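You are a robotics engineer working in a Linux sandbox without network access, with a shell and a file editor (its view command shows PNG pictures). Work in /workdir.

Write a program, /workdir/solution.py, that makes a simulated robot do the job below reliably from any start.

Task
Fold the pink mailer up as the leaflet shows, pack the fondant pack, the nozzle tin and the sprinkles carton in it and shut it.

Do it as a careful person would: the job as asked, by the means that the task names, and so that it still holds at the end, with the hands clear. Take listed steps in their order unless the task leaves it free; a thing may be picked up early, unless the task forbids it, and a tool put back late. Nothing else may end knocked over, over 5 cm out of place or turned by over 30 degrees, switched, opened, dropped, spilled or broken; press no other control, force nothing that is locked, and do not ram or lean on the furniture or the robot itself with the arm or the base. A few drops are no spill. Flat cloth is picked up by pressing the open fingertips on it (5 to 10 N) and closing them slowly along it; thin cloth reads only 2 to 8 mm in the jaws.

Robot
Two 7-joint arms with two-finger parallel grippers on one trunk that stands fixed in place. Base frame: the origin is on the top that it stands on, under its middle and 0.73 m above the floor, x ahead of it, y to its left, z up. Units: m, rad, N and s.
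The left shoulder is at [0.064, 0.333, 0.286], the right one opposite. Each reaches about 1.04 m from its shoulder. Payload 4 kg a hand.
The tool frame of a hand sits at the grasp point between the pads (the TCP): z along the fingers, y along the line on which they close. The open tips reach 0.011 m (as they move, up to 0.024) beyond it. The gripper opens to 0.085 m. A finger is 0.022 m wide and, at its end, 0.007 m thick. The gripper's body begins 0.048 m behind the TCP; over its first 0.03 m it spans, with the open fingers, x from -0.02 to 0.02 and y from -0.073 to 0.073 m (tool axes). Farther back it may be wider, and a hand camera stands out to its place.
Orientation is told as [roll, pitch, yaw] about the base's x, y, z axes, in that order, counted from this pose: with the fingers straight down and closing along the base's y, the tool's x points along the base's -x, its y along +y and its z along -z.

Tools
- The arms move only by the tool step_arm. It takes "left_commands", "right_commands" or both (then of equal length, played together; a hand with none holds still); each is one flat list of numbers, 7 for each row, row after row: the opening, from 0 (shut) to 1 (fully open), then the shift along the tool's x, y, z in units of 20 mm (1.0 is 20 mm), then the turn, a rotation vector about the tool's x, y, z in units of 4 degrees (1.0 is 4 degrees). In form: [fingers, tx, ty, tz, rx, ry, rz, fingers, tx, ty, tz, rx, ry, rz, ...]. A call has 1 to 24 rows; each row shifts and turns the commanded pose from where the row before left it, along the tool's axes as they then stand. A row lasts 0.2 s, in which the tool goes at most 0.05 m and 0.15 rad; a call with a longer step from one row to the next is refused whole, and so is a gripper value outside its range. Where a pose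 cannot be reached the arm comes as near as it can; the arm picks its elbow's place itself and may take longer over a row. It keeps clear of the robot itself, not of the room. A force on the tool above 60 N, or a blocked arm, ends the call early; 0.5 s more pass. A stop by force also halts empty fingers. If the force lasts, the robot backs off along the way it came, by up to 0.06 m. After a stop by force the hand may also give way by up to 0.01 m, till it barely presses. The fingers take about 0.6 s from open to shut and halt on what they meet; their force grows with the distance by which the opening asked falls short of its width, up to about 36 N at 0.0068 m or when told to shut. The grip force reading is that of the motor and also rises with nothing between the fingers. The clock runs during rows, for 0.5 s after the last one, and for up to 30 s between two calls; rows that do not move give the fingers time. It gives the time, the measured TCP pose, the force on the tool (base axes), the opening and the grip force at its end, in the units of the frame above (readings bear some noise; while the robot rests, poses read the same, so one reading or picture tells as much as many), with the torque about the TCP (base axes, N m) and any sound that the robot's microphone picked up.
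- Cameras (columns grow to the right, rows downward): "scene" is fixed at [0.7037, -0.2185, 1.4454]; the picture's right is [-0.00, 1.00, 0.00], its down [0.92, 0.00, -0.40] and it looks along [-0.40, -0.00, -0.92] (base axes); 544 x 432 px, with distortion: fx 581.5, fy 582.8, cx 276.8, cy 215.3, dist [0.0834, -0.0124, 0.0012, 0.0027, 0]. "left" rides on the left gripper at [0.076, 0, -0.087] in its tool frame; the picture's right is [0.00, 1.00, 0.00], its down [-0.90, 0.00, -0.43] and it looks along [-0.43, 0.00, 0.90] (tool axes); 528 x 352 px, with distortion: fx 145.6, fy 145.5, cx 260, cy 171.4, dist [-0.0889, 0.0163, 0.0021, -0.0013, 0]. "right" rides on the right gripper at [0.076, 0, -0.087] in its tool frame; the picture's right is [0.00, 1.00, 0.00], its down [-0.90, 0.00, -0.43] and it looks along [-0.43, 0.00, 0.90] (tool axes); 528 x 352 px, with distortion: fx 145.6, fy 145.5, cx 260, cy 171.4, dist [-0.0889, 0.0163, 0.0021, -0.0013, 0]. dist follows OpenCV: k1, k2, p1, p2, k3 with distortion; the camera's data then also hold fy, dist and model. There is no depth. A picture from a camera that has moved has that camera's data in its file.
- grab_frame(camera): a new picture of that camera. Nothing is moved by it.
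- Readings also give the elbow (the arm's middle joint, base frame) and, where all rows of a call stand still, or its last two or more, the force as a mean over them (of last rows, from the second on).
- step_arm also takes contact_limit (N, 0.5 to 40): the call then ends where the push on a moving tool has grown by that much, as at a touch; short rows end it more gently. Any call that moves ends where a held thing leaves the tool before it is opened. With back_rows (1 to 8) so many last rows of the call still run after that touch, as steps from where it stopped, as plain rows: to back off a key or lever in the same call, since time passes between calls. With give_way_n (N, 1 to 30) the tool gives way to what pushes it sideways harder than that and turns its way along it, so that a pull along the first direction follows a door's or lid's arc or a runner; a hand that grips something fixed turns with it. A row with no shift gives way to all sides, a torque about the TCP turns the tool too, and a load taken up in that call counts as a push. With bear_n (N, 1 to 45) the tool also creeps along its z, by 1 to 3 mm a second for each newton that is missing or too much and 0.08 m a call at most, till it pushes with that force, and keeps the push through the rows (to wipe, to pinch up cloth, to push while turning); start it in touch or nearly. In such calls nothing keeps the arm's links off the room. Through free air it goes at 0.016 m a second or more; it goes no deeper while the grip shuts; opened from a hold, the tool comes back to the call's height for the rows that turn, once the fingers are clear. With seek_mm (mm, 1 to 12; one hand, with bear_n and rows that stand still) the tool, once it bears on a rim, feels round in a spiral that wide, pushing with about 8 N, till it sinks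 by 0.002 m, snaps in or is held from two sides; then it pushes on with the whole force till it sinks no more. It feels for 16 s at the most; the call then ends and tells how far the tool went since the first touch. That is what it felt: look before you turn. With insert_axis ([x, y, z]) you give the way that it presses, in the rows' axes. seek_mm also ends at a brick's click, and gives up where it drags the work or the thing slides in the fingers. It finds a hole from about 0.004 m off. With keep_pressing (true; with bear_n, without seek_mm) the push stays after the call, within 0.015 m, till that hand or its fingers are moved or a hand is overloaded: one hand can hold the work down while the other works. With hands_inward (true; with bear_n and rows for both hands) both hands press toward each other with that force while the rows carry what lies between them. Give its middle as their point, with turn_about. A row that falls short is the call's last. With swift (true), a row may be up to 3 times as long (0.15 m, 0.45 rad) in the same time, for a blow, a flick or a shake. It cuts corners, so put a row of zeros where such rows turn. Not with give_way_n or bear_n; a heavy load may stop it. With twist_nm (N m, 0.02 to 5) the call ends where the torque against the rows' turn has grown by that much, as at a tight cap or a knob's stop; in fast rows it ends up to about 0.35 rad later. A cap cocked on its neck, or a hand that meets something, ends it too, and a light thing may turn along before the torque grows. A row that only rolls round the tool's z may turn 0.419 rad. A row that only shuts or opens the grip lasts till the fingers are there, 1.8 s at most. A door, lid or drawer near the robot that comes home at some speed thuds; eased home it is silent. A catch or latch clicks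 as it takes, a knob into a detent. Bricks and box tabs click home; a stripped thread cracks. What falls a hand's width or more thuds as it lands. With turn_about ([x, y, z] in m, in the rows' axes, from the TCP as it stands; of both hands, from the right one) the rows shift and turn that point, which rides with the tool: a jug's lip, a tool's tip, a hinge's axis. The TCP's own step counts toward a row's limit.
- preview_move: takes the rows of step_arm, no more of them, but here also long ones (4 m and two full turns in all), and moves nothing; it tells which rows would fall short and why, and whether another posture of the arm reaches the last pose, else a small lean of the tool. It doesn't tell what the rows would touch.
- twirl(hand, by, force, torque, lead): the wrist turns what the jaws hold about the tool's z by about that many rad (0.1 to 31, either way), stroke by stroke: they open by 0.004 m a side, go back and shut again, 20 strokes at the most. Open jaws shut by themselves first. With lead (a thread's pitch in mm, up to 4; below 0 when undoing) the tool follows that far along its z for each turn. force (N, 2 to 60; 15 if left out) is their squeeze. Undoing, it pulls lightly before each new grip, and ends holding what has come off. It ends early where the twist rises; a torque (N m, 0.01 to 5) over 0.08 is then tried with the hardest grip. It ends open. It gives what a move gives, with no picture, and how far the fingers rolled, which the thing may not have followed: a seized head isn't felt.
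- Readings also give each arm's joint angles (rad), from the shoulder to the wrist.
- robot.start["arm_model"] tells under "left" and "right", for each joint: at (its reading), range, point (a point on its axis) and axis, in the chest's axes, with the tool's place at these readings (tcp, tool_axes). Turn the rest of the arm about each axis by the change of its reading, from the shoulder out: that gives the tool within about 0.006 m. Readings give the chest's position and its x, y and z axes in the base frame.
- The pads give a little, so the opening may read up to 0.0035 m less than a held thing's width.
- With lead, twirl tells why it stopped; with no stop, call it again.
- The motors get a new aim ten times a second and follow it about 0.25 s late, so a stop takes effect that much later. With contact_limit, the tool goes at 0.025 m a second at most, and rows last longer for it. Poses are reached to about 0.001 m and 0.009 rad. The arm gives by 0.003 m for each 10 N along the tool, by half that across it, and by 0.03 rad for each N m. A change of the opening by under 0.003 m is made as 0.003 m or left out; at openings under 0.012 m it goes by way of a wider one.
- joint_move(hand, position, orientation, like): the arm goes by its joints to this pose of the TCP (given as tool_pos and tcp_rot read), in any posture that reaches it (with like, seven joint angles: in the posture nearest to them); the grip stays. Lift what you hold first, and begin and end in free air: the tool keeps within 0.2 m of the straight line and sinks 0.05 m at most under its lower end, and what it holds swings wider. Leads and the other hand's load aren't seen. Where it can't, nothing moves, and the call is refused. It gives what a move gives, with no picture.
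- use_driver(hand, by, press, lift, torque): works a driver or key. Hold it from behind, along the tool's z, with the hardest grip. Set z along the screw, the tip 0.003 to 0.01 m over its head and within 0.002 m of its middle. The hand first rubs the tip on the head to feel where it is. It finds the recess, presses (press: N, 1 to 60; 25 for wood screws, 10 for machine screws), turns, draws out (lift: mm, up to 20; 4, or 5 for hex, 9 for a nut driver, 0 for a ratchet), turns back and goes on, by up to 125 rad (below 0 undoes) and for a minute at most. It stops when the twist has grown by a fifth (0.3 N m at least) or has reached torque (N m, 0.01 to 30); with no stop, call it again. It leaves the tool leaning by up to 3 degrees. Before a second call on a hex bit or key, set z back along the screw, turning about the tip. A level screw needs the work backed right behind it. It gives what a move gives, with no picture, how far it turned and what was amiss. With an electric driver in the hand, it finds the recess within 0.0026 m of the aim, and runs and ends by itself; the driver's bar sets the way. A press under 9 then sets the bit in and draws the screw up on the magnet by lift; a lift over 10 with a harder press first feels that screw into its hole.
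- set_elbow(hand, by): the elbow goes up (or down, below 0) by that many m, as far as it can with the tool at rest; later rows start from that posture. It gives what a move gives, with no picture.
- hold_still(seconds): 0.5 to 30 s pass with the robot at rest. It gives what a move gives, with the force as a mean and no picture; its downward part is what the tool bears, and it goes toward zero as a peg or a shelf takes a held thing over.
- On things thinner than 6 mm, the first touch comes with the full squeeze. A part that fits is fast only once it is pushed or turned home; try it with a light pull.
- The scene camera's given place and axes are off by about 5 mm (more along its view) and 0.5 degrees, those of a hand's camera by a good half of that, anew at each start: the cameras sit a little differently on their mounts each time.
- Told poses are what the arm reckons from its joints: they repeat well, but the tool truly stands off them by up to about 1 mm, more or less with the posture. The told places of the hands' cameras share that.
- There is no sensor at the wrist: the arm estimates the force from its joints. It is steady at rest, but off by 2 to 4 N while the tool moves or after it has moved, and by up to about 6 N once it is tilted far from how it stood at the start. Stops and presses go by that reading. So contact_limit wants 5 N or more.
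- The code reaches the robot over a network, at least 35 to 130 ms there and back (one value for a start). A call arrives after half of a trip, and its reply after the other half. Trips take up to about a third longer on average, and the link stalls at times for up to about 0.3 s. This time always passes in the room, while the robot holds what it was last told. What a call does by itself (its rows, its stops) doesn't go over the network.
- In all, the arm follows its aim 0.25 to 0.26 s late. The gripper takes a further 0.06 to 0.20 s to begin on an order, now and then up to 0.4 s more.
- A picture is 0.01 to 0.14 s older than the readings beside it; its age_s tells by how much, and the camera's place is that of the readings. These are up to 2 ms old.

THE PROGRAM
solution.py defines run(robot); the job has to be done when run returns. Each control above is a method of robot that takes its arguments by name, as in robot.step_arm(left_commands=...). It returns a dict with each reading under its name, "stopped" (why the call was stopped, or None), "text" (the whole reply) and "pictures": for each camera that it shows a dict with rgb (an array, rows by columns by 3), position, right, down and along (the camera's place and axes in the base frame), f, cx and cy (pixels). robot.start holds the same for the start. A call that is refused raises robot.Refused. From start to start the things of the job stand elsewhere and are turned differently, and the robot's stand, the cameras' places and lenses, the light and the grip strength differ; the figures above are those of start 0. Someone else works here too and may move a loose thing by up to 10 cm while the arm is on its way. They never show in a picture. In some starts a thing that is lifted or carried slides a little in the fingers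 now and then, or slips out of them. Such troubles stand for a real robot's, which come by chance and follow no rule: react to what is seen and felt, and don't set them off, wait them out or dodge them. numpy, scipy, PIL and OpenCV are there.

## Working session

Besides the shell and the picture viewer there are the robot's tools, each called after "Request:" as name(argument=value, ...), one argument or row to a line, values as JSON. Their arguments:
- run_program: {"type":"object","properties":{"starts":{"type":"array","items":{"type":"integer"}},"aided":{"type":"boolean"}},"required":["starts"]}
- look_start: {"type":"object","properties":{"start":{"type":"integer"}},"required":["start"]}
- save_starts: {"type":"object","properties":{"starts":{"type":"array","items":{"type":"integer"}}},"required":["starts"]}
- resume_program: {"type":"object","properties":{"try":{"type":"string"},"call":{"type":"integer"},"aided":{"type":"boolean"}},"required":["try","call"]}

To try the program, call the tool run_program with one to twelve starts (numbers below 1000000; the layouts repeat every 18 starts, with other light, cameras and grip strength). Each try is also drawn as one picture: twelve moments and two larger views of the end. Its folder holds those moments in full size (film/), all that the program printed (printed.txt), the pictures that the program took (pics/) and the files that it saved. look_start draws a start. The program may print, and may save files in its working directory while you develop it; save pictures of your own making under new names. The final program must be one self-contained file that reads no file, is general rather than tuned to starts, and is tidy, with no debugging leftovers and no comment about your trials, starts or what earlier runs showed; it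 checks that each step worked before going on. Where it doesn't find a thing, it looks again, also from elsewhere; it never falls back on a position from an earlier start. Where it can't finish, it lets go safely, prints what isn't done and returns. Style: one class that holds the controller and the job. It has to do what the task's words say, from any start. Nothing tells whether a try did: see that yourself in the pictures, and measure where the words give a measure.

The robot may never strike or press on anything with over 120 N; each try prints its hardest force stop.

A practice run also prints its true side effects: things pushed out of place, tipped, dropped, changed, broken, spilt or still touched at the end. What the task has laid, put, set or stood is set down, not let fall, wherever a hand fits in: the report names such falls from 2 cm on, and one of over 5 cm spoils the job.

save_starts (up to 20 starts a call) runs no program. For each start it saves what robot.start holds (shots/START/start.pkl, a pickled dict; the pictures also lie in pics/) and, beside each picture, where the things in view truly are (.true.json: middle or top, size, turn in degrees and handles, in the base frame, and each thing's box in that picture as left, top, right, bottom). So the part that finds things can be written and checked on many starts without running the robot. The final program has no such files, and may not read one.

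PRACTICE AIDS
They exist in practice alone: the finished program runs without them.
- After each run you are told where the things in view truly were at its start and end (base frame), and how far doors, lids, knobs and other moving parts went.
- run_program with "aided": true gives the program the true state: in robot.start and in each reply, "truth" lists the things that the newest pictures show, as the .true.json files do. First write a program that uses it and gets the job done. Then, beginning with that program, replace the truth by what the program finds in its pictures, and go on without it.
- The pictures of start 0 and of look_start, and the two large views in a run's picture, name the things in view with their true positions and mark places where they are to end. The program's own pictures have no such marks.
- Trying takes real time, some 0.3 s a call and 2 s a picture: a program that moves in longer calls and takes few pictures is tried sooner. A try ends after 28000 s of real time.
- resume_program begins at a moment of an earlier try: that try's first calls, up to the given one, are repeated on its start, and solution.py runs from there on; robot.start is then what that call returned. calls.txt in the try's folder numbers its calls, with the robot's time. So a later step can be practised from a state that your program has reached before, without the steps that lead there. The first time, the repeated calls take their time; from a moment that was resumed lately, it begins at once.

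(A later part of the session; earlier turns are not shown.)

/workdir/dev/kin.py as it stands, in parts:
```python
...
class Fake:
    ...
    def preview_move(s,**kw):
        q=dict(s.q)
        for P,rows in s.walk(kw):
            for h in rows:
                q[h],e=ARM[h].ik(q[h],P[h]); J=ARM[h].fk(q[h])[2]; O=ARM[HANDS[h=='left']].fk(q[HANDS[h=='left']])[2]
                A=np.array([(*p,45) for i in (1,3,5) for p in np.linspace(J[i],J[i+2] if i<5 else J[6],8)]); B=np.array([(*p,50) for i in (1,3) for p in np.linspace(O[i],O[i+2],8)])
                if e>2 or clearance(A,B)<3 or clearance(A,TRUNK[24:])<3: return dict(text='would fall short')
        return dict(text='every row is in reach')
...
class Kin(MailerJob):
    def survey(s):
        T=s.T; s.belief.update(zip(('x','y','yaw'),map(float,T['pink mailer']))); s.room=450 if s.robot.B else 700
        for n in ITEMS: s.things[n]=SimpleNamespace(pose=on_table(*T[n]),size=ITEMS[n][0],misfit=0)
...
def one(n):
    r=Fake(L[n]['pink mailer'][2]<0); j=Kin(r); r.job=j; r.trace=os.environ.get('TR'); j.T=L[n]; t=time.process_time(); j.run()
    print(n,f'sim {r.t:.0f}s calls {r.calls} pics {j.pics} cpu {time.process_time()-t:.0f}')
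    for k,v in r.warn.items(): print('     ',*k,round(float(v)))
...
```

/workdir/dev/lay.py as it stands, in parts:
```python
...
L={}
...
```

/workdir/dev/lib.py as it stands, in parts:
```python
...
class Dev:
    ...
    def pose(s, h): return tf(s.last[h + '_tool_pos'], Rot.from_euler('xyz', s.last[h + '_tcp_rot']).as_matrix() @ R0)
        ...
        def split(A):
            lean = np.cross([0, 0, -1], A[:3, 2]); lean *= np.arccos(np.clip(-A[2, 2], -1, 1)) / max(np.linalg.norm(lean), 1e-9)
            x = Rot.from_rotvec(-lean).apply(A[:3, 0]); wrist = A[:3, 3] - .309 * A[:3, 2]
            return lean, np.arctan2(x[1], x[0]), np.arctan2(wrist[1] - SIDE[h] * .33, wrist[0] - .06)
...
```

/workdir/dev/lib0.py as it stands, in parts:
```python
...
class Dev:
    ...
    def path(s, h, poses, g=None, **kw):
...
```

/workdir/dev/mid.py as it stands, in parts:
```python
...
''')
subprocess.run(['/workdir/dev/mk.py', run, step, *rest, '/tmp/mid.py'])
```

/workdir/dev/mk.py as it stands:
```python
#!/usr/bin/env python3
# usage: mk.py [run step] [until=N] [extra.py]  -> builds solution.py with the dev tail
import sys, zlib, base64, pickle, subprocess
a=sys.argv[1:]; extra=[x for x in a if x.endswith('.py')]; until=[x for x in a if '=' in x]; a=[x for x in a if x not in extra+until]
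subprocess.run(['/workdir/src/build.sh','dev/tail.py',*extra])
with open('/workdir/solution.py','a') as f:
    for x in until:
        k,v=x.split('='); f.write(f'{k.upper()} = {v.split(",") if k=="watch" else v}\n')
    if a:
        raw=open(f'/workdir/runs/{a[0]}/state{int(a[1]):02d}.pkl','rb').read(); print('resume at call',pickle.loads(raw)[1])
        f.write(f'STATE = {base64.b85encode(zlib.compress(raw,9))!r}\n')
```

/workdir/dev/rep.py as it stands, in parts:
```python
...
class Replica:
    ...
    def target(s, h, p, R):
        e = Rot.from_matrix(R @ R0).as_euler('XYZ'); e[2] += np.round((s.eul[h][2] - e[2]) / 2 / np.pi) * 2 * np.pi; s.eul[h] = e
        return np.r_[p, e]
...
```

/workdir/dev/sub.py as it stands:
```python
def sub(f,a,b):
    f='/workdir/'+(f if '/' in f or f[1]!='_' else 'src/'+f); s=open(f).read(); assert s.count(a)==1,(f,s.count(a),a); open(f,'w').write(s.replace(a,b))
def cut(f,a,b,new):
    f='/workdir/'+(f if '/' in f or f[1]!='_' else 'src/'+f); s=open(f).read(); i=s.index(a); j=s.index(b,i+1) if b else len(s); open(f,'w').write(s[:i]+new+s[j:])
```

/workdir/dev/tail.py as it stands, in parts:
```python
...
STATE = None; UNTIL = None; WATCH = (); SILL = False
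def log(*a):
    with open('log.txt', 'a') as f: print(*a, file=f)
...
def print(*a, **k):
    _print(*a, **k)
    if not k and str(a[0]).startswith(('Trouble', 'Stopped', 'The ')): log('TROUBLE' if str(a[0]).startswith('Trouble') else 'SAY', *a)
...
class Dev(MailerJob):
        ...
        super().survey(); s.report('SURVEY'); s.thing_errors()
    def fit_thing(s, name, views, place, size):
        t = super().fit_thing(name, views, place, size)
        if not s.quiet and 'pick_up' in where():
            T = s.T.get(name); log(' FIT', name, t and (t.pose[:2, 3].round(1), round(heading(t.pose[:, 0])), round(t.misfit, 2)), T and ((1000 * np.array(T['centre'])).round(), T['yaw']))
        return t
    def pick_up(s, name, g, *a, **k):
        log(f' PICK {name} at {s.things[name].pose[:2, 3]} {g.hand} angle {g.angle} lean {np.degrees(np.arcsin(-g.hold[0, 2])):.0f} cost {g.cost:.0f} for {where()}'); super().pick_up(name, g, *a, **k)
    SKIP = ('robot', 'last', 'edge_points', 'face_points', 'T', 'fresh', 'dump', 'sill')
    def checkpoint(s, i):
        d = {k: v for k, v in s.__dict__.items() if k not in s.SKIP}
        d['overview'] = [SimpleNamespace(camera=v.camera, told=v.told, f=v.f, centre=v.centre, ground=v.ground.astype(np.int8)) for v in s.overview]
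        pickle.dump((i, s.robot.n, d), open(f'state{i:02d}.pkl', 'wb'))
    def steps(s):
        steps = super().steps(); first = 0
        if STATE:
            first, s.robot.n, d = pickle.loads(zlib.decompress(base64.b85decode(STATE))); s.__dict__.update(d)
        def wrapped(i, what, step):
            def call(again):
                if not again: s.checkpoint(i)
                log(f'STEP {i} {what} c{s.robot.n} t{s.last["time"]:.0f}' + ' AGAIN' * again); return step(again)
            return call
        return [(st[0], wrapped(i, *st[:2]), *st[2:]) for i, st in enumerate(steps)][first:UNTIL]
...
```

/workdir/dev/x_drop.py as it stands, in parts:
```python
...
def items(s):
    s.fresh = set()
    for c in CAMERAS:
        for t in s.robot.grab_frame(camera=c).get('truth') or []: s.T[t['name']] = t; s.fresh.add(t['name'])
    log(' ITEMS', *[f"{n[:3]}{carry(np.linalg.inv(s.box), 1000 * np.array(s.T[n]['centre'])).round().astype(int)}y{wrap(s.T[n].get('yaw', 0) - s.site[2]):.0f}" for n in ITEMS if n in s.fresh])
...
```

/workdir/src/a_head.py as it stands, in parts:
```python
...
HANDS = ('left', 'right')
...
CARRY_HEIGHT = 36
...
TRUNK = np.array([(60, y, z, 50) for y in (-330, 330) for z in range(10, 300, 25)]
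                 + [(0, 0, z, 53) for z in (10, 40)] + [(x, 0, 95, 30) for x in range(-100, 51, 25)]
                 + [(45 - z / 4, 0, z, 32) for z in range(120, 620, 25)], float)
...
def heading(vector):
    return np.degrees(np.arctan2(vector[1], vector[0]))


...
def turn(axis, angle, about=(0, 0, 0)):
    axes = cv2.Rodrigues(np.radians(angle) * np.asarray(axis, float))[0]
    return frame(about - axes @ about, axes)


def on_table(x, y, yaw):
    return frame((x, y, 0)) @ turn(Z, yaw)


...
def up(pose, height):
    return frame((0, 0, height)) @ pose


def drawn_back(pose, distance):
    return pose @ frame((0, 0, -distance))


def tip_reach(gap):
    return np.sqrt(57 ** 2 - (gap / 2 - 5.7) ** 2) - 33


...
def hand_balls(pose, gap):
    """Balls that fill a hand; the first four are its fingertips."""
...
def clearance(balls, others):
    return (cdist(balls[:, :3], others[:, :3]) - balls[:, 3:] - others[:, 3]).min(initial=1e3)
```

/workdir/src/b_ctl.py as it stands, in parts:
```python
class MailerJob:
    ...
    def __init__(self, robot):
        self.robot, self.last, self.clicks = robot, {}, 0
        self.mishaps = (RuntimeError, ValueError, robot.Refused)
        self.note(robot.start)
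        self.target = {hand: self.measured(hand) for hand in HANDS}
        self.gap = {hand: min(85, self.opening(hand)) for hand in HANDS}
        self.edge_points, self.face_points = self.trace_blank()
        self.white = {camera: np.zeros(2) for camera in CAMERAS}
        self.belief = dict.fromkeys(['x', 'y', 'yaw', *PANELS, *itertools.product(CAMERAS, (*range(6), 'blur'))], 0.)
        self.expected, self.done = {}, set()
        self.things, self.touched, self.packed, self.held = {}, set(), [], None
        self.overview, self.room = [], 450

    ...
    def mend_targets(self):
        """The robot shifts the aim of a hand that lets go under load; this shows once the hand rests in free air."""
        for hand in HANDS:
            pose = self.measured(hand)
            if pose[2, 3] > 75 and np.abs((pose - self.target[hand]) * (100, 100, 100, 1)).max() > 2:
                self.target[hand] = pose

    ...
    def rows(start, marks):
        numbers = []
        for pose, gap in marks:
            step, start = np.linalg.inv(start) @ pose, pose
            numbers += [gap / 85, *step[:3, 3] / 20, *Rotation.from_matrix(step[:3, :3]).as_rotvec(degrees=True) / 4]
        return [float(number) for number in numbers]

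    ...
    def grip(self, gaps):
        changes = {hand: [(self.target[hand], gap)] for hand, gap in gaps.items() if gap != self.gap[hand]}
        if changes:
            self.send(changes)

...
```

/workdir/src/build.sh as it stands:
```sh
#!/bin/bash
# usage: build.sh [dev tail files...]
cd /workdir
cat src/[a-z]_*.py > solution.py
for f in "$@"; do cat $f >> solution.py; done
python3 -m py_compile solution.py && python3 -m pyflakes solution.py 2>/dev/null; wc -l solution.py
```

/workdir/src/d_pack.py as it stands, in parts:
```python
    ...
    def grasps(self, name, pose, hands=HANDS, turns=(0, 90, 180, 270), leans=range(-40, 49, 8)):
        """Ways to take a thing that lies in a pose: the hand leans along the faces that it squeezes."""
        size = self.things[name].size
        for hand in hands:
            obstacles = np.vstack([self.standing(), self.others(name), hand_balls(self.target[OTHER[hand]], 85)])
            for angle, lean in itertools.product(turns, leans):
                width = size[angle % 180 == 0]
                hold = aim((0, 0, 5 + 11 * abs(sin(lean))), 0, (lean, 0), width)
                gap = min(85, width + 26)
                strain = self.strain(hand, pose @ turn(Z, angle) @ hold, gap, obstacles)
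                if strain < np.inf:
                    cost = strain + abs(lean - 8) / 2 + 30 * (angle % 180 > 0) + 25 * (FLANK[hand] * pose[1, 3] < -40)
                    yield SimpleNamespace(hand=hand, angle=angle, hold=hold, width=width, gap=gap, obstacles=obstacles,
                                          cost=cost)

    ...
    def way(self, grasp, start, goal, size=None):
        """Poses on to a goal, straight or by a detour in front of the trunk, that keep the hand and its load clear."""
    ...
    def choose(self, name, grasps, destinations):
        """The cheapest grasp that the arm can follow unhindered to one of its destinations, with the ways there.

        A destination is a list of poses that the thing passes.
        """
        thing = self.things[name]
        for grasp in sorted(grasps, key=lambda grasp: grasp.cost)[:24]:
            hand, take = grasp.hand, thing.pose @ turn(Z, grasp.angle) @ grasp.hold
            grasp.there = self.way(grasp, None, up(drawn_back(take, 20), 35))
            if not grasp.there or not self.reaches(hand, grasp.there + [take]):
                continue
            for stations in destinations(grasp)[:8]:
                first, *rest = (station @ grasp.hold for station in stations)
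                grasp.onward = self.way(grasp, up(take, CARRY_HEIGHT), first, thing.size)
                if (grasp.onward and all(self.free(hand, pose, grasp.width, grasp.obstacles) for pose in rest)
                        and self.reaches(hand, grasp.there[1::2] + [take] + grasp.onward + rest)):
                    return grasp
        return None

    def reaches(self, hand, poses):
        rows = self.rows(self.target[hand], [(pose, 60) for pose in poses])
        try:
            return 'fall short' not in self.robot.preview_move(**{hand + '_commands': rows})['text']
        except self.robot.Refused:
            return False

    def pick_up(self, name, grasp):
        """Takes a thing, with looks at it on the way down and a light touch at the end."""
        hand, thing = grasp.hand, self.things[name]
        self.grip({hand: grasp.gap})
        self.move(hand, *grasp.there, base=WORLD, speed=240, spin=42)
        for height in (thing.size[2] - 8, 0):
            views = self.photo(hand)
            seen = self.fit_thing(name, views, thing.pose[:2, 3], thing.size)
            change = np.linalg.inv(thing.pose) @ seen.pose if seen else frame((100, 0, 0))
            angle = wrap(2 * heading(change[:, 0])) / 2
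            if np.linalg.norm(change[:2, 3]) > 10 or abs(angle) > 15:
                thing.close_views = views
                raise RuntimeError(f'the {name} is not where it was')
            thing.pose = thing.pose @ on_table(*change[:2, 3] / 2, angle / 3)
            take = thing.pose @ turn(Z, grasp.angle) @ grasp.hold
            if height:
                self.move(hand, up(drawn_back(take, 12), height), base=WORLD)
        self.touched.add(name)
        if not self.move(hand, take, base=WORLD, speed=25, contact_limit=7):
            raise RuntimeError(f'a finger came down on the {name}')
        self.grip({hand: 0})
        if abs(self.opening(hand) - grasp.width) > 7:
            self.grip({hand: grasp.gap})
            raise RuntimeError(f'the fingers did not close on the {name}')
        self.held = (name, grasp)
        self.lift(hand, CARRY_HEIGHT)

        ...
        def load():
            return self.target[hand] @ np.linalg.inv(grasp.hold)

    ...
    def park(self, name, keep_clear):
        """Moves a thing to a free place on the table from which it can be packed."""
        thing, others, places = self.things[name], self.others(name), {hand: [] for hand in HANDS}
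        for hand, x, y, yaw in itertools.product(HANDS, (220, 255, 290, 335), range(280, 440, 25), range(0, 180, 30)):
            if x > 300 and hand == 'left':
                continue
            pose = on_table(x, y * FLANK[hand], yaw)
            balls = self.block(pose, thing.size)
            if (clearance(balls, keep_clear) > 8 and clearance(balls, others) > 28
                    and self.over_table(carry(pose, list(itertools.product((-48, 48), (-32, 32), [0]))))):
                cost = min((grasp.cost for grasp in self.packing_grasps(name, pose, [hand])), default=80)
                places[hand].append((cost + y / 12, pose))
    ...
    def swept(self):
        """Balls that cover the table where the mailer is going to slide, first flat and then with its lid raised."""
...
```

```bash
cd /workdir; python3 - <<'E'
import re
p='dev/tail.py'; s=open(p).read()
s=s.replace("SKIP = ('robot', 'last',","SKIP = ('robot', 'mishaps', 'last',")
s=s.replace("first, s.robot.n, d = pickle.loads(zlib.decompress(base64.b85decode(STATE))); s.__dict__.update(d)","first, s.robot.n, d = pickle.loads(zlib.decompress(base64.b85decode(STATE))); d.pop('mishaps', 0); s.__dict__.update(d)")
open(p,'w').write(s)
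p='dev/mk.py'; s=open(p).read()
s=s.replace("""raw=open(f'/workdir/runs/{a[0]}/state{int(a[1]):02d}.pkl','rb').read(); print('resume at call',pickle.loads(raw)[1])""",
"""class U(pickle.Unpickler):
            def find_class(s,m,n):
                return RuntimeError if 'Refused' in n else super().find_class(m,n)
        st=U(open(f'/workdir/runs/{a[0]}/state{int(a[1]):02d}.pkl','rb')).load(); st[2].pop('mishaps',0); raw=pickle.dumps(st); print('resume at call',st[1])""")
open(p,'w').write(s)
E
python3 dev/mk.py 076_start115 1 until=2; ls runs/076_start115 | head -30; grep -n "PICK\|TROUBLE\|STEP" runs/076_start115/log.txt | cut -c1-250 | head -40
```

```text
1766 solution.py
resume at call 13
calls.txt
film
film.png
log.txt
pics
printed.txt
solution.py
state00.pkl
state01.pkl
state02.pkl
state03.pkl
state04.pkl
state05.pkl
state06.pkl
state07.pkl
state08.pkl
state09.pkl
state10.pkl
state11.pkl
view001.pkl
view002.pkl
view003.pkl
view004.pkl
view005.pkl
view006.pkl
view007.pkl
view008.pkl
view009.pkl
view010.pkl
view011.pkl
1:STEP 0 looking for the mailer and the things c0 t0
10:STEP 1 clearing the table c13 t15
11: PICK nozzle tin at [232.1 280.3] left angle 0 lean 32 cost 12 for pick_up:1735<park<make_way
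26: PICK sprinkles carton at [  2.2 222.7] left angle 180 lean 48 cost 20 for pick_up:1735<park<make_way
29:TROUBLE Trouble while moving the sprinkles carton aside: out of reach, approached as far as the arm can: row 14 (row 14: the arm would meet the robot's body; short by 0.016 m and 0.087 rad).
33:TROUBLE Trouble while moving the sprinkles carton aside: there is no way to move the sprinkles carton.
35:TROUBLE Trouble while moving the sprinkles carton aside: there is no way to move the sprinkles carton.
37:TROUBLE Trouble while moving the sprinkles carton aside: there is no way to move the sprinkles carton.
39:TROUBLE Trouble while moving the sprinkles carton aside: there is no way to move the sprinkles carton.
41:TROUBLE Trouble while moving the sprinkles carton aside: there is no way to move the sprinkles carton.
43:TROUBLE Trouble while moving the sprinkles carton aside: there is no way to move the sprinkles carton.
45:TROUBLE Trouble while moving the sprinkles carton aside: there is no way to move the sprinkles carton.
47: PICK sprinkles carton at [  1.9 222.3] left angle 180 lean 48 cost 20 for pick_up:1735<park<make_way
62:STEP 2 folding the front wall c232 t134
107:STEP 3 creasing the flaps of an end c281 t207
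140:STEP 4 creasing the flaps of an end c317 t264
173:STEP 5 locking the first end c353 t322
255:STEP 6 locking the second end c441 t449
317:STEP 7 packing the fondant pack c507 t551
321: PICK fondant pack at [ 239.8 -415.6] right angle 0 lean 16 cost 4 for pick_up:1735<put_in<pack
340:STEP 8 packing the nozzle tin c534 t588
344: PICK nozzle tin at [290. 330.] left angle 0 lean 8 cost 0 for pick_up:1735<put_in<pack
364:STEP 9 packing the sprinkles carton c561 t623
379: PICK sprinkles carton at [255. 430.] left angle 180 lean 8 cost 0 for pick_up:1735<put_in<pack
399:STEP 10 lowering the lid c601 t680
424:STEP 11 tucking the lid in c629 t726
```

```bash
cd /workdir/dev; cat lay.py | head -40; cat mc.py; time python3 kin.py 7
```

```text
import json, glob, numpy as np
L={}
for n in range(18):
    T={}
    for f in glob.glob(f'/workdir/shots/{n}/pics/*.true.json'):
        t=json.load(open(f)); t=t if isinstance(t,list) else t.get('things',t)
        for x in t:
            if x['name'] in ('pink mailer','fondant pack','nozzle tin','sprinkles carton'): T[x['name']]=(round(1000*x['centre'][0]),round(1000*x['centre'][1]),x['yaw'])
    L[n]=T
if __name__=='__main__':
    for n,T in L.items(): print(n,[T.get(k) for k in ('pink mailer','fondant pack','nozzle tin','sprinkles carton')])
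"""Monte Carlo of shifted and dropped things, kinematics only."""
import sys, io, contextlib
src=open('kin.py').read().split('def one(n)')[0].replace("for f in inspect.stack(0):\n            if f.function=='pick_up'","for f in inspect.stack(0):\n            if f.function=='pick_up' and 'grasp' in f.frame.f_locals")
exec(src)
class Quick(Fake):
    def w(s,kind,h,val,worst):
        if kind in ('SHORT','item','table','trunk','sill'): Fake.w(s,kind,h,val,worst)
class MC(Kin):
    def steps(s):
        st=super().steps()
        def built(again):
            s.rest(); s.belief.update(zip(SITE,map(float,PLACES['packing']))); s.belief.update(front=90.,back=88.)
            for k in SIDES: s.belief.update({('outer',k):90.,('rim',k):88.,('inner',k):92.,('front ear',k):90.,('back ear',k):90.})
        return st[:2]+[('build',built)]+st[7:10]
    def valid(s,name,pose,gap):
        t=s.things[name]; b=s.block(pose,t.size); card=s.card()
        return (s.over_table(carry(pose,list(itertools.product((-40,40),(-22,22),[0])))) and clearance(b,s.others(name))>gap and clearance(b,TRUNK)>gap
                and clearance(b,np.column_stack([card,[5]*len(card)]))>gap and -90<pose[0,3] and abs(pose[1,3])<680)
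    def pick_up(s,name,g):
        s.count+=1
        if s.count==s.when and s.kind=='shift':
            t=s.things[name]
            for _ in range(200):
                a=s.rng.uniform(0,360); pose=frame(s.rng.uniform(50,100)*np.array([cos(a),sin(a),0]))@t.pose
                if s.valid(name,pose,s.rng.uniform(5,25)):
                    s.grip({g.hand:g.gap}); s.move(g.hand,*g.there,base=WORLD); t.pose=pose; t.close_views=[]; s.event=(name,pose[:2,3].round(),round(heading(pose[:,0]))); raise RuntimeError('shifted')
        super().pick_up(name,g)
        if s.count==s.when and s.kind=='drop':
            t=s.things[name]; k=s.rng.integers(0,len(g.onward)); s.move(g.hand,*g.onward[:k+1],base=WORLD); P=g.onward[k]@np.linalg.inv(g.hold)@turn(Z,-g.angle)
            if s.rng.random()<.3: t.size=(t.size[0],t.size[2],t.size[1])
            for _ in range(200):
                pose=on_table(*P[:2,3]+s.rng.normal(0,12,2),heading(P[:,0])+s.rng.normal(0,12)); b=s.block(pose,t.size)
                if clearance(b,s.others(name))>0 and clearance(b,s.standing())>0: break
            t.pose=pose; s.held=None; s.event=(name,pose[:2,3].round(),round(heading(pose[:,0])),t.size); raise RuntimeError('dropped')
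    def refind(s,name): pass
    def attempt(s,what,step,hands=HANDS,tries=9): return super().attempt(what,step,hands,3)
    def rescue(s,name): return False
def sample(seed,show=False):
    rng=np.random.default_rng(seed); n=int(rng.integers(18)); r=Quick(L[n]['pink mailer'][2]<0); j=MC(r); r.job=j; j.T=L[n]; j.rng=rng; j.count=0; j.event=None
    j.when=int(rng.integers(1,6)); j.kind=['shift','shift','drop'][rng.integers(3)]; out=io.StringIO()
    with contextlib.redirect_stdout(out): j.run()
    o=out.getvalue(); ok='Stopped' not in o
    print(seed,'OK ' if ok else 'FAIL',n,'B' if r.B else 'A',j.kind,j.when,j.event,j.count,[(k[0],k[1],round(float(v))) for k,v in r.warn.items()],'' if ok else [l for l in o.split('\n') if l.startswith('Trouble')][-1],flush=True)
    if show: print(o); print({k:(t.pose[:2,3],round(heading(t.pose[:,0]))) for k,t in j.things.items()},j.packed)
    return j
if __name__=='__main__':
    if sys.argv[1]=='show':
        for k in sys.argv[2:]: sample(int(k),True)
    else:
        for seed in range(int(sys.argv[1]),int(sys.argv[2])): sample(seed)
   pick noz at [232. 281.] left angle 0 lean 32 cost 12 for park
   pick spr at [  3. 222.] left angle 0 lean 48 cost 20 for park
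   pick fon at [ 239. -417.] right angle 0 lean 16 cost 4 for put_in
   pick noz at [290. 330.] left angle 0 lean 8 cost 0 for put_in
   pick spr at [255. 405.] left angle 0 lean 8 cost 0 for put_in
The mailer is folded, packed and shut.
7 sim 604s calls 280 pics 86 cpu 22
      begin<fold_front hands left -3
      begin<fold_front hands right -3
      finish<fold_front hands left -2
      fold_back_ear<crease_side hands left 1
      fold_back_ear<crease_side hands right 1
real	0m23.462s
user	0m23.285s
sys	0m0.273s
```

```bash
cd /workdir; sed -n 24,62p runs/076_start115/log.txt | cut -c1-260; cat > /tmp/dbg7.py <<'E'
import sys
sys.path.insert(0,'/workdir/dev')
exec(open('/workdir/dev/kin.py').read().split('def one(n)')[0])
r=Fake(False); j=Kin(r); r.job=j; j.T=L[7]; j.survey()
j.things['nozzle tin'].pose=on_table(290,330,0)
name='sprinkles carton'; t=j.things[name]
def choose(name,grasps,dest):
    for g in sorted(grasps,key=lambda g:g.cost):
        take=t.pose@turn(Z,g.angle)@g.hold
        there=j.way(g,None,up(drawn_back(take,20),35))
        D=dest(g); res=[]
        for st in D[:8]:
            w=j.way(g,up(take,CARRY_HEIGHT),st[0]@g.hold,t.size)
            res.append((bool(w), bool(w and there) and j.reaches(g.hand,there[1::2]+[take]+w)))
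        print(g.hand,g.angle,round(np.degrees(np.arcsin(-g.hold[0,2]))),round(g.cost),bool(there),len(D),res, round(clearance(hand_balls(take,g.gap),TRUNK)))
j.choose=choose
try: j.park(name,j.swept())
except RuntimeError as e: print(e)
E
cd dev; python3 /tmp/dbg7.py
```

```text
   c28 t49 set_down:935<park |L [393 -36  63] g49 F[ 0 -2 -1] 
   c29 t53 travel:339<rest |L [389 -98 173] g49 F[ 0 -2 -1] 
 PICK sprinkles carton at [  2.2 222.7] left angle 180 lean 48 cost 20 for pick_up:1735<park<make_way
   c32 t54 grip:279<pick_up |L [390 -98 176] g64 F[ 0 -2 -1] 
   c33 t58 pick_up:895<pick_up |L [302 189  83] g64 F[ 1 -2  0] ["left hand out of reach, approached as far as the arm can: row 14 (row 14: the arm would meet the robot's body; short by 0.016 m and 0.087 rad)"]
TROUBLE Trouble while moving the sprinkles carton aside: out of reach, approached as far as the arm can: row 14 (row 14: the arm would meet the robot's body; short by 0.016 m and 0.087 rad).
   c34 t59 withdraw:365 |L [301 160 117] g64 F[ 2  0 -1] 
   c35 t61 travel:339 |L [301 160 137] g64 F[ 0 -1  0] 
   c36 t65 travel:339<rest |L [388 -99 176] g64 F[ 1  2 -1] |R [-250  -93  183] g85 F[-1  0  0] 
TROUBLE Trouble while moving the sprinkles carton aside: there is no way to move the sprinkles carton.
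   c59 t71 travel:339<rest |L [390 -98 176] g64 F[ 2  1 -1] |R [-251  -92  183] g85 F[-1  0  0] 
TROUBLE Trouble while moving the sprinkles carton aside: there is no way to move the sprinkles carton.
   c82 t77 travel:339<rest |R [-250  -92  183] g85 F[-2 -1  1] 
TROUBLE Trouble while moving the sprinkles carton aside: there is no way to move the sprinkles carton.
   c113 t83 travel:339<rest 
TROUBLE Trouble while moving the sprinkles carton aside: there is no way to move the sprinkles carton.
   c144 t90 travel:339<rest 
TROUBLE Trouble while moving the sprinkles carton aside: there is no way to move the sprinkles carton.
   c167 t96 travel:339<rest |R [-251  -92  183] g85 F[-1 -2  0] 
TROUBLE Trouble while moving the sprinkles carton aside: there is no way to move the sprinkles carton.
   c190 t102 travel:339<rest |R [-250  -92  183] g85 F[-1 -1  0] 
TROUBLE Trouble while moving the sprinkles carton aside: there is no way to move the sprinkles carton.
   c213 t107 travel:339<rest 
 PICK sprinkles carton at [  1.9 222.3] left angle 180 lean 48 cost 20 for pick_up:1735<park<make_way
   c219 t114 pick_up:895<pick_up |L [288 248  65] g64 F[ 1 -3 -1] 
 FIT sprinkles carton (array([  2.7, 221.5]), 162, np.float64(0.04)) (array([  3., 222.,  13.]), -18.0)
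   c221 t116 pick_up:907<pick_up |L [290 253  41] g64 F[ 0 -2  2] 
 FIT sprinkles carton (array([  3. , 222.8]), 160, np.float64(0.09)) (array([  3., 222.,  13.]), -18.0)
   c223 t118 pick_up:909<pick_up |L [294 261  17] g64 F[ 1 -3  2] 
   c224 t120 grip:279<pick_up |L [295 264  13] g38 F[ 0 -2  2] 
   c225 t121 lift:342<pick_up |L [295 265  49] g38 F[ 3 -3 -1] 
   c226 t124 take_along:920<park |L [502  11  49] g38 F[-1 -2 -2] 
   c227 t125 set_down:931<park |L [501  11  27] g38 F[ 0 -1 -2] 
   c228 t126 set_down:932<park |L [501  11  13] g38 F[ 1 -2  0] 
   c229 t127 grip:279<set_down |L [501  10  14] g47 F[ 1 -1  0] 
   c230 t128 set_down:935<park |L [501  -9  61] g47 F[ 1  0 -2] 
   c231 t132 travel:339<rest |L [390 -99 173] g47 F[ 1 -1 -2] 
   c232 t134 swing:293<rest |L [390 -99 172] g47 F[ 2 -1 -1] 
STEP 2 folding the front wall c232 t134
left 0 48 20 True 31 [(True, True), (True, True), (True, True), (True, True), (True, True), (True, True), (True, True), (True, True)] 12
right 0 8 40 True 1 [(True, True)] 7
right 0 16 41 True 1 [(True, True)] 6
right 0 24 42 True 1 [(True, True)] 7
right 0 32 44 True 1 [(True, True)] 10
right 0 40 48 True 1 [(True, True)] 11
right 180 -8 48 True 0 [] 7
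right 0 0 48 True 0 [] 9
right 180 0 48 True 0 [] 9
right 180 -16 49 True 0 [] 6
right 180 8 49 True 1 [(False, False)] 13
right 180 -24 50 True 0 [] 7
right 180 -32 52 True 0 [] 10
right 0 48 53 True 1 [(True, True)] 12
right 180 -40 56 False 0 [] 11
right 0 -8 57 True 0 [] 13
right 90 -16 67 True 1 [(False, False)] 4
right 90 -24 71 True 1 [(True, False)] 14
right 270 16 75 True 1 [(True, True)] 43
right 270 24 78 True 1 [(False, False)] 14
there is no way to move the sprinkles carton
```

View /workdir/runs/076_start115/film.png

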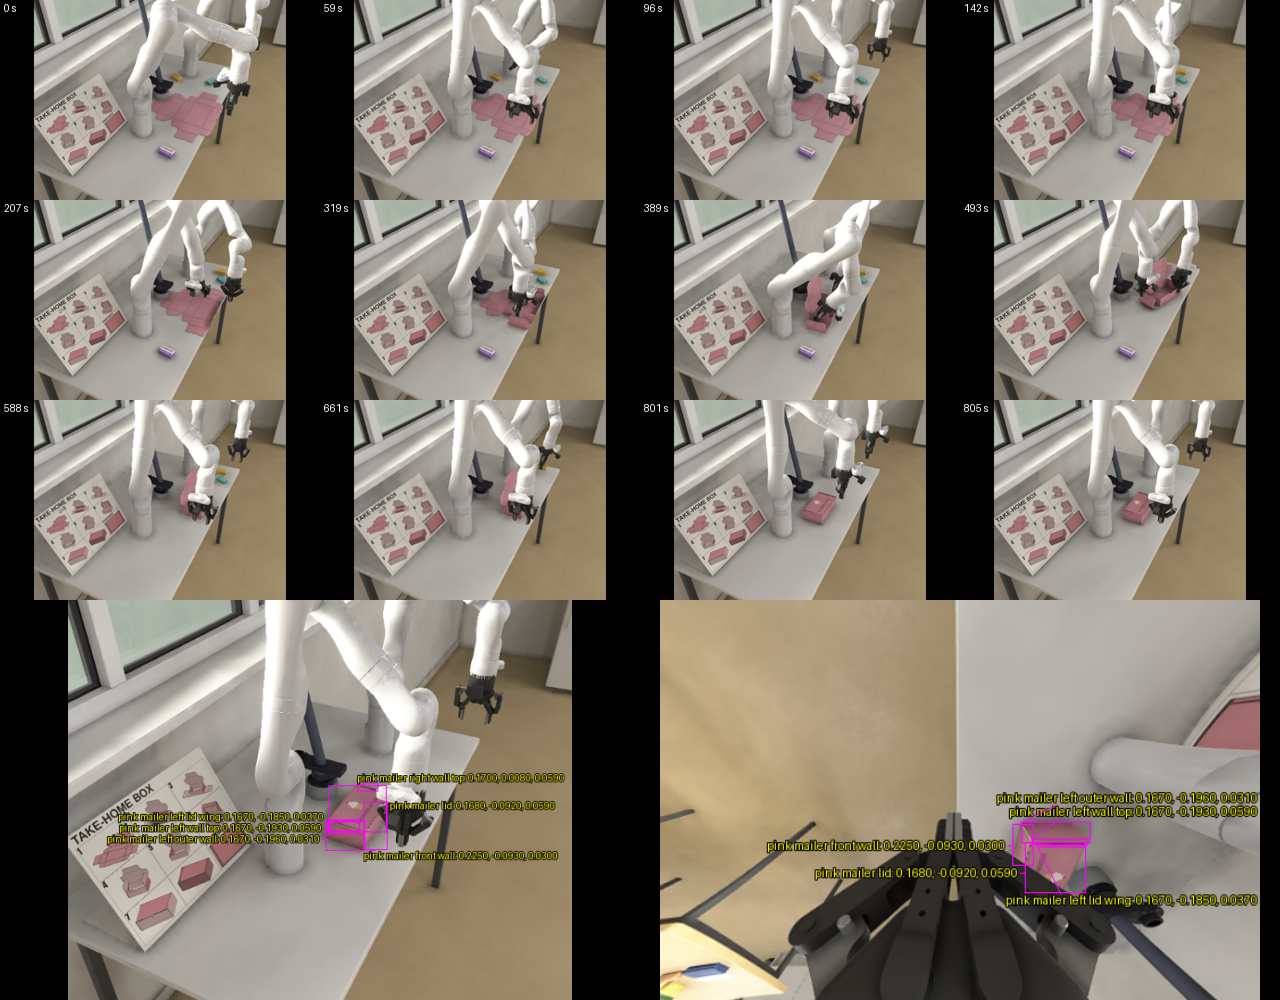

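```bash
cd /workdir; python3 - <<'E'
import json,glob
for n in (0,7,5):
    T={}
    for f in glob.glob(f'shots/{n}/pics/*.true.json'):
        t=json.load(open(f)); t=t if isinstance(t,list) else t.get('things',t)
        for x in t:
            if not x['name'].startswith('pink mailer '): T[x['name']]={k:v for k,v in x.items() if k not in('name','box')}
    print(n); [print('  ',k,v) for k,v in T.items()]
E
cat > dev/x_prev.py <<'E'
def _clear(s):
    name='sprinkles carton'; t=s.things[name]; s.things['nozzle tin'].pose=on_table(290,330,0)
    def pv(hand,poses):
        try: return repr(s.robot.preview_move(**{hand+'_commands': s.rows(s.target[hand],[(p,60) for p in poses])})['text'])[:200]
        except Exception as e: return 'REFUSED '+str(e)[:200]
    def choose(name,grasps,dest):
        for g in sorted(grasps,key=lambda g:g.cost):
            take=t.pose@turn(Z,g.angle)@g.hold; there=s.way(g,None,up(drawn_back(take,20),35)); D=dest(g)
            log('CAND',g.hand,g.angle,round(np.degrees(np.arcsin(-g.hold[0,2]))),round(g.cost),bool(there),len(D),round(clearance(hand_balls(take,g.gap),TRUNK)))
            if g.angle%180 and there:
                for st in D[:3]:
                    w=s.way(g,up(take,CARRY_HEIGHT),st[0]@g.hold,t.size)
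                    log('    ',st[0][:2,3],round(heading(st[0][:,0])),w and pv(g.hand,there[1::2]+[take]+w))
    s.choose=choose
    try: s.park(name,s.swept())
    except RuntimeError: pass
Dev.clear_table=_clear
E
python3 dev/mk.py 076_start115 1 until=2 dev/x_prev.py
```

```text
0
   pink mailer {'centre': [0.159, -0.081, 0.002], 'size': [0.206, 0.113, 0.003], 'yaw': 68.0, 'tilt': 0, 'foot_top_z': [0.0, 0.003]}
   fondant pack {'centre': [0.109, -0.622, 0.012], 'size': [0.075, 0.042, 0.024], 'yaw': -168.0, 'tilt': 0, 'foot_top_z': [0.0, 0.024]}
   nozzle tin {'centre': [0.305, 0.212, 0.011], 'size': [0.07, 0.04, 0.022], 'yaw': 64.0, 'tilt': 0, 'foot_top_z': [0.0, 0.022]}
7
   pink mailer {'centre': [0.271, -0.071, 0.002], 'size': [0.206, 0.113, 0.003], 'yaw': 91.0, 'tilt': 0, 'foot_top_z': [0.0, 0.003]}
   fondant pack {'centre': [0.239, -0.417, 0.012], 'size': [0.075, 0.042, 0.024], 'yaw': -7.0, 'tilt': 0, 'foot_top_z': [0.0, 0.024]}
   nozzle tin {'centre': [0.232, 0.281, 0.011], 'size': [0.07, 0.04, 0.022], 'yaw': 65.0, 'tilt': 0, 'foot_top_z': [0.0, 0.022]}
   sprinkles carton {'centre': [0.003, 0.222, 0.013], 'size': [0.072, 0.038, 0.025], 'yaw': -18.0, 'tilt': 0, 'foot_top_z': [0.0, 0.025]}
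5
   pink mailer {'centre': [0.169, 0.113, 0.002], 'size': [0.206, 0.113, 0.003], 'yaw': -80.0, 'tilt': 0, 'foot_top_z': [0.0, 0.003]}
   fondant pack {'centre': [0.0, 0.55, 0.012], 'size': [0.075, 0.042, 0.024], 'yaw': -140.0, 'tilt': 0, 'foot_top_z': [0.0, 0.024]}
   nozzle tin {'centre': [0.107, -0.192, 0.011], 'size': [0.07, 0.04, 0.022], 'yaw': 125.0, 'tilt': 0, 'foot_top_z': [0.0, 0.022]}
   sprinkles carton {'centre': [0.282, -0.186, 0.013], 'size': [0.072, 0.038, 0.025], 'yaw': 33.0, 'tilt': 0, 'foot_top_z': [0.0, 0.025]}
   leaflet {'centre': [0.482, 0.548, 0.133], 'size': [0.42, 0.193, 0.265], 'yaw': -92.0, 'tilt': 0, 'foot_top_z': [0.0, 0.265]}
1783 solution.py
resume at call 13
```

Request:
resume_program(
  try="076_start115",
  call=13,
  aided=true,
)

```text
start 115: the program ran to its end; ended at 16 s after 1 calls; force stops 0; side effects: none; picture: runs/078_start115/film.png
truly, at the start (base frame, m): pink mailer middle [0.271, -0.071, 0.002], turned 91.0 degrees; fondant pack middle [0.239, -0.417, 0.012], turned -7.0 degrees; pink mailer inside top [0.267, -0.071, 0.003], turned 91.0 degrees; nozzle tin middle [0.232, 0.281, 0.011], turned 65.0 degrees; sprinkles carton middle [0.003, 0.222, 0.013], turned -18.0 degrees; pink mailer left front ear middle [0.356, -0.195, 0.002], turned to -0.0 degrees (shut 90.0, open 0.0); pink mailer right front ear middle [0.354, 0.055, 0.002], turned to -0.0 degrees (shut 90.0, open 0.0); pink mailer left inner wall middle [0.273, -0.267, 0.002], turned to 0.0 degrees (shut 90.0, open 0.0); pink mailer right inner wall middle [0.269, 0.126, 0.002], turned to 0.0 degrees (shut 90.0, open 0.0); pink mailer left wall top middle [0.273, -0.235, 0.002], turned to 0.0 degrees (shut 90.0, open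 0.0); pink mailer right wall top middle [0.27, 0.094, 0.002], turned to 0.0 degrees (shut 90.0, open 0.0); pink mailer left outer wall middle [0.272, -0.203, 0.002], turned to -0.0 degrees (shut 90.0, open 0.0); pink mailer right outer wall middle [0.27, 0.062, 0.002], turned to 0.0 degrees (shut 90.0, open 0.0); pink mailer front wall middle [0.356, -0.07, 0.002], turned to -0.0 degrees (shut 90.0, open 0.0); pink mailer right back ear middle [0.186, 0.053, 0.002], turned to 0.0 degrees (shut 90.0, open 0.0); pink mailer left back ear middle [0.188, -0.196, 0.002], turned to 0.0 degrees (shut 90.0, open 0.0)
truly, at the end (base frame, m): pink mailer middle [0.271, -0.071, 0.002], turned 91.0 degrees; fondant pack middle [0.239, -0.417, 0.012], turned -7.0 degrees; pink mailer inside top [0.267, -0.071, 0.003], turned 91.0 degrees; nozzle tin middle [0.232, 0.281, 0.011], turned 65.0 degrees; sprinkles carton middle [0.003, 0.222, 0.013], turned -18.0 degrees; pink mailer left inner wall middle [0.273, -0.267, 0.002], turned to 0.0 degrees (shut 90.0, open 0.0); pink mailer left wall top middle [0.273, -0.235, 0.002], turned to 0.0 degrees (shut 90.0, open 0.0); pink mailer left front ear middle [0.356, -0.195, 0.002], turned to -0.0 degrees (shut 90.0, open 0.0); pink mailer left outer wall middle [0.272, -0.203, 0.002], turned to -0.0 degrees (shut 90.0, open 0.0); pink mailer right inner wall middle [0.269, 0.126, 0.002], turned to 0.0 degrees (shut 90.0, open 0.0); pink mailer left back ear middle [0.188, -0.196, 0.002], turned to 0.0 degrees (shut 90.0, open 0.0); pink mailer right wall top middle [0.27, 0.094, 0.002], turned to 0.0 degrees (shut 90.0, open 0.0); pink mailer front wall middle [0.356, -0.07, 0.002], turned to -0.0 degrees (shut 90.0, open 0.0);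 pink mailer right front ear middle [0.354, 0.055, 0.002], turned to -0.0 degrees (shut 90.0, open 0.0); pink mailer right outer wall middle [0.27, 0.062, 0.002], turned to 0.0 degrees (shut 90.0, open 0.0); pink mailer left lid wing middle [0.102, -0.185, 0.002], turned to 0.0 degrees (shut 90.0, open 0.0)
truly, parts that move: pink mailer left front ear turns from 90 (shut) to 0 (open) degrees: -0 at the start, -0 to -0 on the way, -0 at the end; pink mailer right front ear turns from 90 (shut) to 0 (open) degrees: -0 at the start, -0 to -0 on the way, -0 at the end; pink mailer left inner wall turns from 90 (shut) to 0 (open) degrees: 0 at the start, 0 to 0 on the way, 0 at the end; pink mailer right inner wall turns from 90 (shut) to 0 (open) degrees: 0 at the start, 0 to 0 on the way, 0 at the end; pink mailer left wall top turns from 90 (shut) to 0 (open) degrees: 0 at the start, 0 to 0 on the way, 0 at the end; pink mailer right wall top turns from 90 (shut) to 0 (open) degrees: 0 at the start, 0 to 0 on the way, 0 at the end; pink mailer left outer wall turns from 90 (shut) to 0 (open) degrees: -0 at the start, -0 to -0 on the way, -0 at the end; pink mailer right outer wall turns from 90 (shut) to 0 (open) degrees: 0 at the start, 0 to 0 on the way, 0 at the end
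The mailer is folded, packed and shut.
end 14 15.4
```

```bash
cd /workdir; cut -c1-300 runs/078*/log.txt | head -60; python3 dev/lay.py
```

```text
STEP 1 clearing the table c13 t15
CAND left 180 48 20 True 31 12
CAND right 180 8 40 True 0 7
CAND right 180 16 40 True 0 6
CAND right 180 24 42 True 0 7
CAND right 180 32 44 True 0 10
CAND right 180 40 47 True 0 11
CAND right 0 -8 48 True 0 7
CAND right 0 -16 48 True 0 6
CAND right 0 0 49 True 0 9
CAND right 180 0 49 True 0 9
CAND right 0 8 50 True 0 13
CAND right 0 -24 50 True 0 7
CAND right 180 48 52 True 0 12
CAND right 0 -32 52 True 0 10
CAND right 0 -40 55 False 0 11
CAND right 180 -8 58 True 0 13
CAND right 270 -16 67 True 0 4
CAND right 270 -24 71 True 0 15
CAND right 90 16 74 True 0 43
CAND right 90 24 77 True 0 15
SAY The mailer is folded, packed and shut.
END t15 v13 at[270.1 -70.4  90.5] err[-0.9  0.6 -0. ]
0 [(159, -81, 68.0), (109, -622, -168.0), (305, 212, 64.0), None]
1 [(180, -76, 121.0), (189, -457, -60.0), (237, 309, 133.0), (215, 180, 107.0)]
2 [(237, -83, 91.0), (224, -478, 23.0), (321, 142, -121.0), (111, 137, -138.0)]
3 [(179, -123, 102.0), (156, -602, 102.0), (275, 118, 114.0), (36, 175, 50.0)]
4 [(198, -139, 90.0), (220, -449, -144.0), (185, 181, -123.0), (206, 336, -178.0)]
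5 [(169, 113, -80.0), (0, 550, -140.0), (107, -192, 125.0), (282, -186, 33.0)]
6 [(184, 91, -82.0), (296, 324, 84.0), (14, -106, -70.0), (142, -210, 62.0)]
7 [(271, -71, 91.0), (239, -417, -7.0), (232, 281, 65.0), (3, 222, -18.0)]
8 [(166, -60, 81.0), (187, -383, 0.0), (157, 322, 93.0), (91, 226, 119.0)]
9 [(166, 118, -104.0), (42, 567, 30.0), (9, -92, -161.0), (372, -106, 168.0)]
10 [(195, 157, -79.0), (107, 545, -101.0), (130, -185, -176.0), (70, -95, 60.0)]
11 [(260, -159, 78.0), (279, -536, 56.0), (233, 140, -134.0), (56, 107, -152.0)]
12 [(223, -234, 77.0), (175, -571, 173.0), (267, 231, 113.0), (112, 65, -130.0)]
13 [(206, -144, 60.0), (231, -525, -44.0), (278, 151, -20.0), (98, 193, 162.0)]
14 [(242, -63, 74.0), (194, -414, 39.0), (212, 267, -98.0), (-2, 147, -27.0)]
15 [(172, -134, 80.0), (253, -387, -146.0), (128, 203, -65.0), (231, 184, 69.0)]
16 [(206, -105, 100.0), (231, -495, 49.0), (33, 204, -58.0), (288, 183, 27.0)]
17 [(253, -153, 80.0), (82, -568, -22.0), None, (89, 131, -6.0)]
```

```bash
cd /workdir; python3 - <<'E'
import sys; sys.path.insert(0,'dev')
from sub import *
sub('d_pack.py',"""        for hand, x, y, yaw in itertools.product(HANDS, (220, 255, 290, 335), range(280, 440, 25), range(0, 180, 30)):""",
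"""        for hand, x, y, yaw in itertools.product(HANDS, (220, 255, 290, 335), range(280, 540, 25), range(0, 180, 30)):""")
sub('d_pack.py',"""        A destination is a list of poses that the thing passes.
        \"\"\"
        thing = self.things[name]
        for grasp in sorted(grasps, key=lambda grasp: grasp.cost)[:24]:
            hand, take = grasp.hand, thing.pose @ turn(Z, grasp.angle) @ grasp.hold
""","""        A destination is a list of poses that the thing passes. A grasp that has been tried in vain costs more.
        \"\"\"
        def price(grasp):
            return grasp.cost + 60 * sum(mismatch(grasp.take, pose) < 20 for pose in self.tried)

        thing = self.things[name]
        for grasp in sorted(grasps, key=price)[:24]:
            hand, take = grasp.hand, grasp.take
""")
sub('d_pack.py',"""                gap = min(85, width + 26)
                strain = self.strain(hand, pose @ turn(Z, angle) @ hold, gap, obstacles)
""","""                take, gap = pose @ turn(Z, angle) @ hold, min(85, width + 26)
                strain = self.strain(hand, take, gap, obstacles)
""")
sub('d_pack.py',"""                    yield SimpleNamespace(hand=hand, angle=angle, hold=hold, width=width, gap=gap, obstacles=obstacles,
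                                          cost=cost)""","""                    yield SimpleNamespace(hand=hand, angle=angle, hold=hold, take=take, width=width, gap=gap,
                                          obstacles=obstacles, cost=cost)""")
sub('d_pack.py',"""        hand, thing = grasp.hand, self.things[name]
        self.grip({hand: grasp.gap})
""","""        hand, thing = grasp.hand, self.things[name]
        self.tried.append(grasp.take)
        self.grip({hand: grasp.gap})
""")
sub('b_ctl.py',"""        self.overview, self.room = [], 450""","""        self.overview, self.tried, self.room = [], [], 450""")
sub('b_ctl.py',"""            if pose[2, 3] > 75 and np.abs((pose - self.target[hand]) * (100, 100, 100, 1)).max() > 2:""","""            if pose[2, 3] > 75 and mismatch(pose, self.target[hand]) > 2:""")
sub('a_head.py',"""def tip_reach(gap):""","""def mismatch(pose, other):
    \"\"\"How far two poses are apart, as the shift of points 100 mm from their origin.\"\"\"
    return np.abs((pose - other) * (100, 100, 100, 1)).max()


def tip_reach(gap):""")
E
grep -n "touched" src/*.py; sed -i 's/if e>2 or clearance(A,B)<3 or clearance(A,TRUNK\[24:\])<3:/if e>2 or clearance(A,B)<3 or clearance(A,TRUNK[24:])<3 or clearance(hand_balls(P[h],60)[4:],TRUNK[:24])<17:/' dev/kin.py; cd dev; python3 /tmp/dbg7.py; nproc
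```

```text
src/b_ctl.py:14:        self.things, self.touched, self.packed, self.held = {}, set(), [], None
src/c_vis.py:212:            touched = np.zeros(view.patches.max() + 1, np.uint8)
src/c_vis.py:213:            touched[view.patches[self.silhouette(view) > 0]] = 1
src/c_vis.py:214:            pink = touched[view.patches] & view.pink
src/c_vis.py:368:        sizes = [(length, width, height)] + [(length, height, width)] * (name in self.touched)
src/d_pack.py:166:        self.touched.add(name)
left 0 48 20 True 121 [(True, False), (True, False), (True, False), (True, False), (True, False), (True, False), (True, False), (True, False)] 12
right 0 8 40 True 43 [(True, False), (True, False), (True, False), (True, False), (True, False), (True, False), (True, False), (True, False)] 7
right 0 16 41 True 41 [(True, False), (True, False), (True, False), (True, False), (True, False), (True, False), (True, False), (True, False)] 6
right 0 24 42 True 42 [(True, False), (True, False), (True, False), (True, False), (True, False), (True, False), (True, False), (True, False)] 7
right 0 32 44 True 43 [(True, False), (True, False), (True, False), (False, False), (True, False), (True, False), (True, False), (True, False)] 10
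right 0 40 48 True 45 [(True, False), (True, False), (True, False), (False, False), (True, False), (True, False), (True, False), (True, False)] 11
right 180 -8 48 True 31 [(False, False), (False, False), (False, False), (False, False), (False, False), (False, False), (False, False), (False, False)] 7
right 0 0 48 True 45 [(False, False), (False, False), (False, False), (False, False), (False, False), (False, False), (False, False), (False, False)] 9
right 180 0 48 True 45 [(False, False), (False, False), (False, False), (False, False), (False, False), (False, False), (False, False), (False, False)] 9
right 180 -16 49 True 29 [(True, False), (False, False), (True, False), (False, False), (False, False), (False, False), (True, False), (False, False)] 6
right 180 8 49 True 43 [(False, False), (False, False), (False, False), (False, False), (False, False), (False, False), (False, False), (False, False)] 13
right 180 -24 50 True 26 [(False, False), (False, False), (False, False), (True, False), (False, False), (False, False), (False, False), (False, False)] 7
right 180 -32 52 True 24 [(False, False), (False, False), (False, False), (False, False), (False, False), (False, False), (False, False), (False, False)] 10
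right 0 48 53 True 44 [(True, False), (True, False), (True, False), (False, False), (True, False), (True, False), (True, False), (True, False)] 12
right 180 -40 56 False 25 [(False, False), (False, False), (False, False), (False, False), (False, False), (False, False), (False, False), (False, False)] 11
right 0 -8 57 True 31 [(False, False), (False, False), (False, False), (False, False), (False, False), (False, False), (False, False), (False, False)] 13
right 90 -16 67 True 30 [(False, False), (False, False), (False, False), (False, False), (False, False), (False, False), (False, False), (False, False)] 4
right 90 -24 71 True 27 [(True, False), (False, False), (False, False), (False, False), (False, False), (False, False), (False, False), (False, False)] 14
right 270 16 75 True 41 [(True, True), (True, True), (True, True), (False, False), (False, False), (False, False), (True, True), (True, True)] 43
right 270 24 78 True 41 [(False, False), (False, False), (False, False), (False, False), (False, False), (False, False), (True, True), (False, False)] 14
there is no way to move the sprinkles carton
2
```

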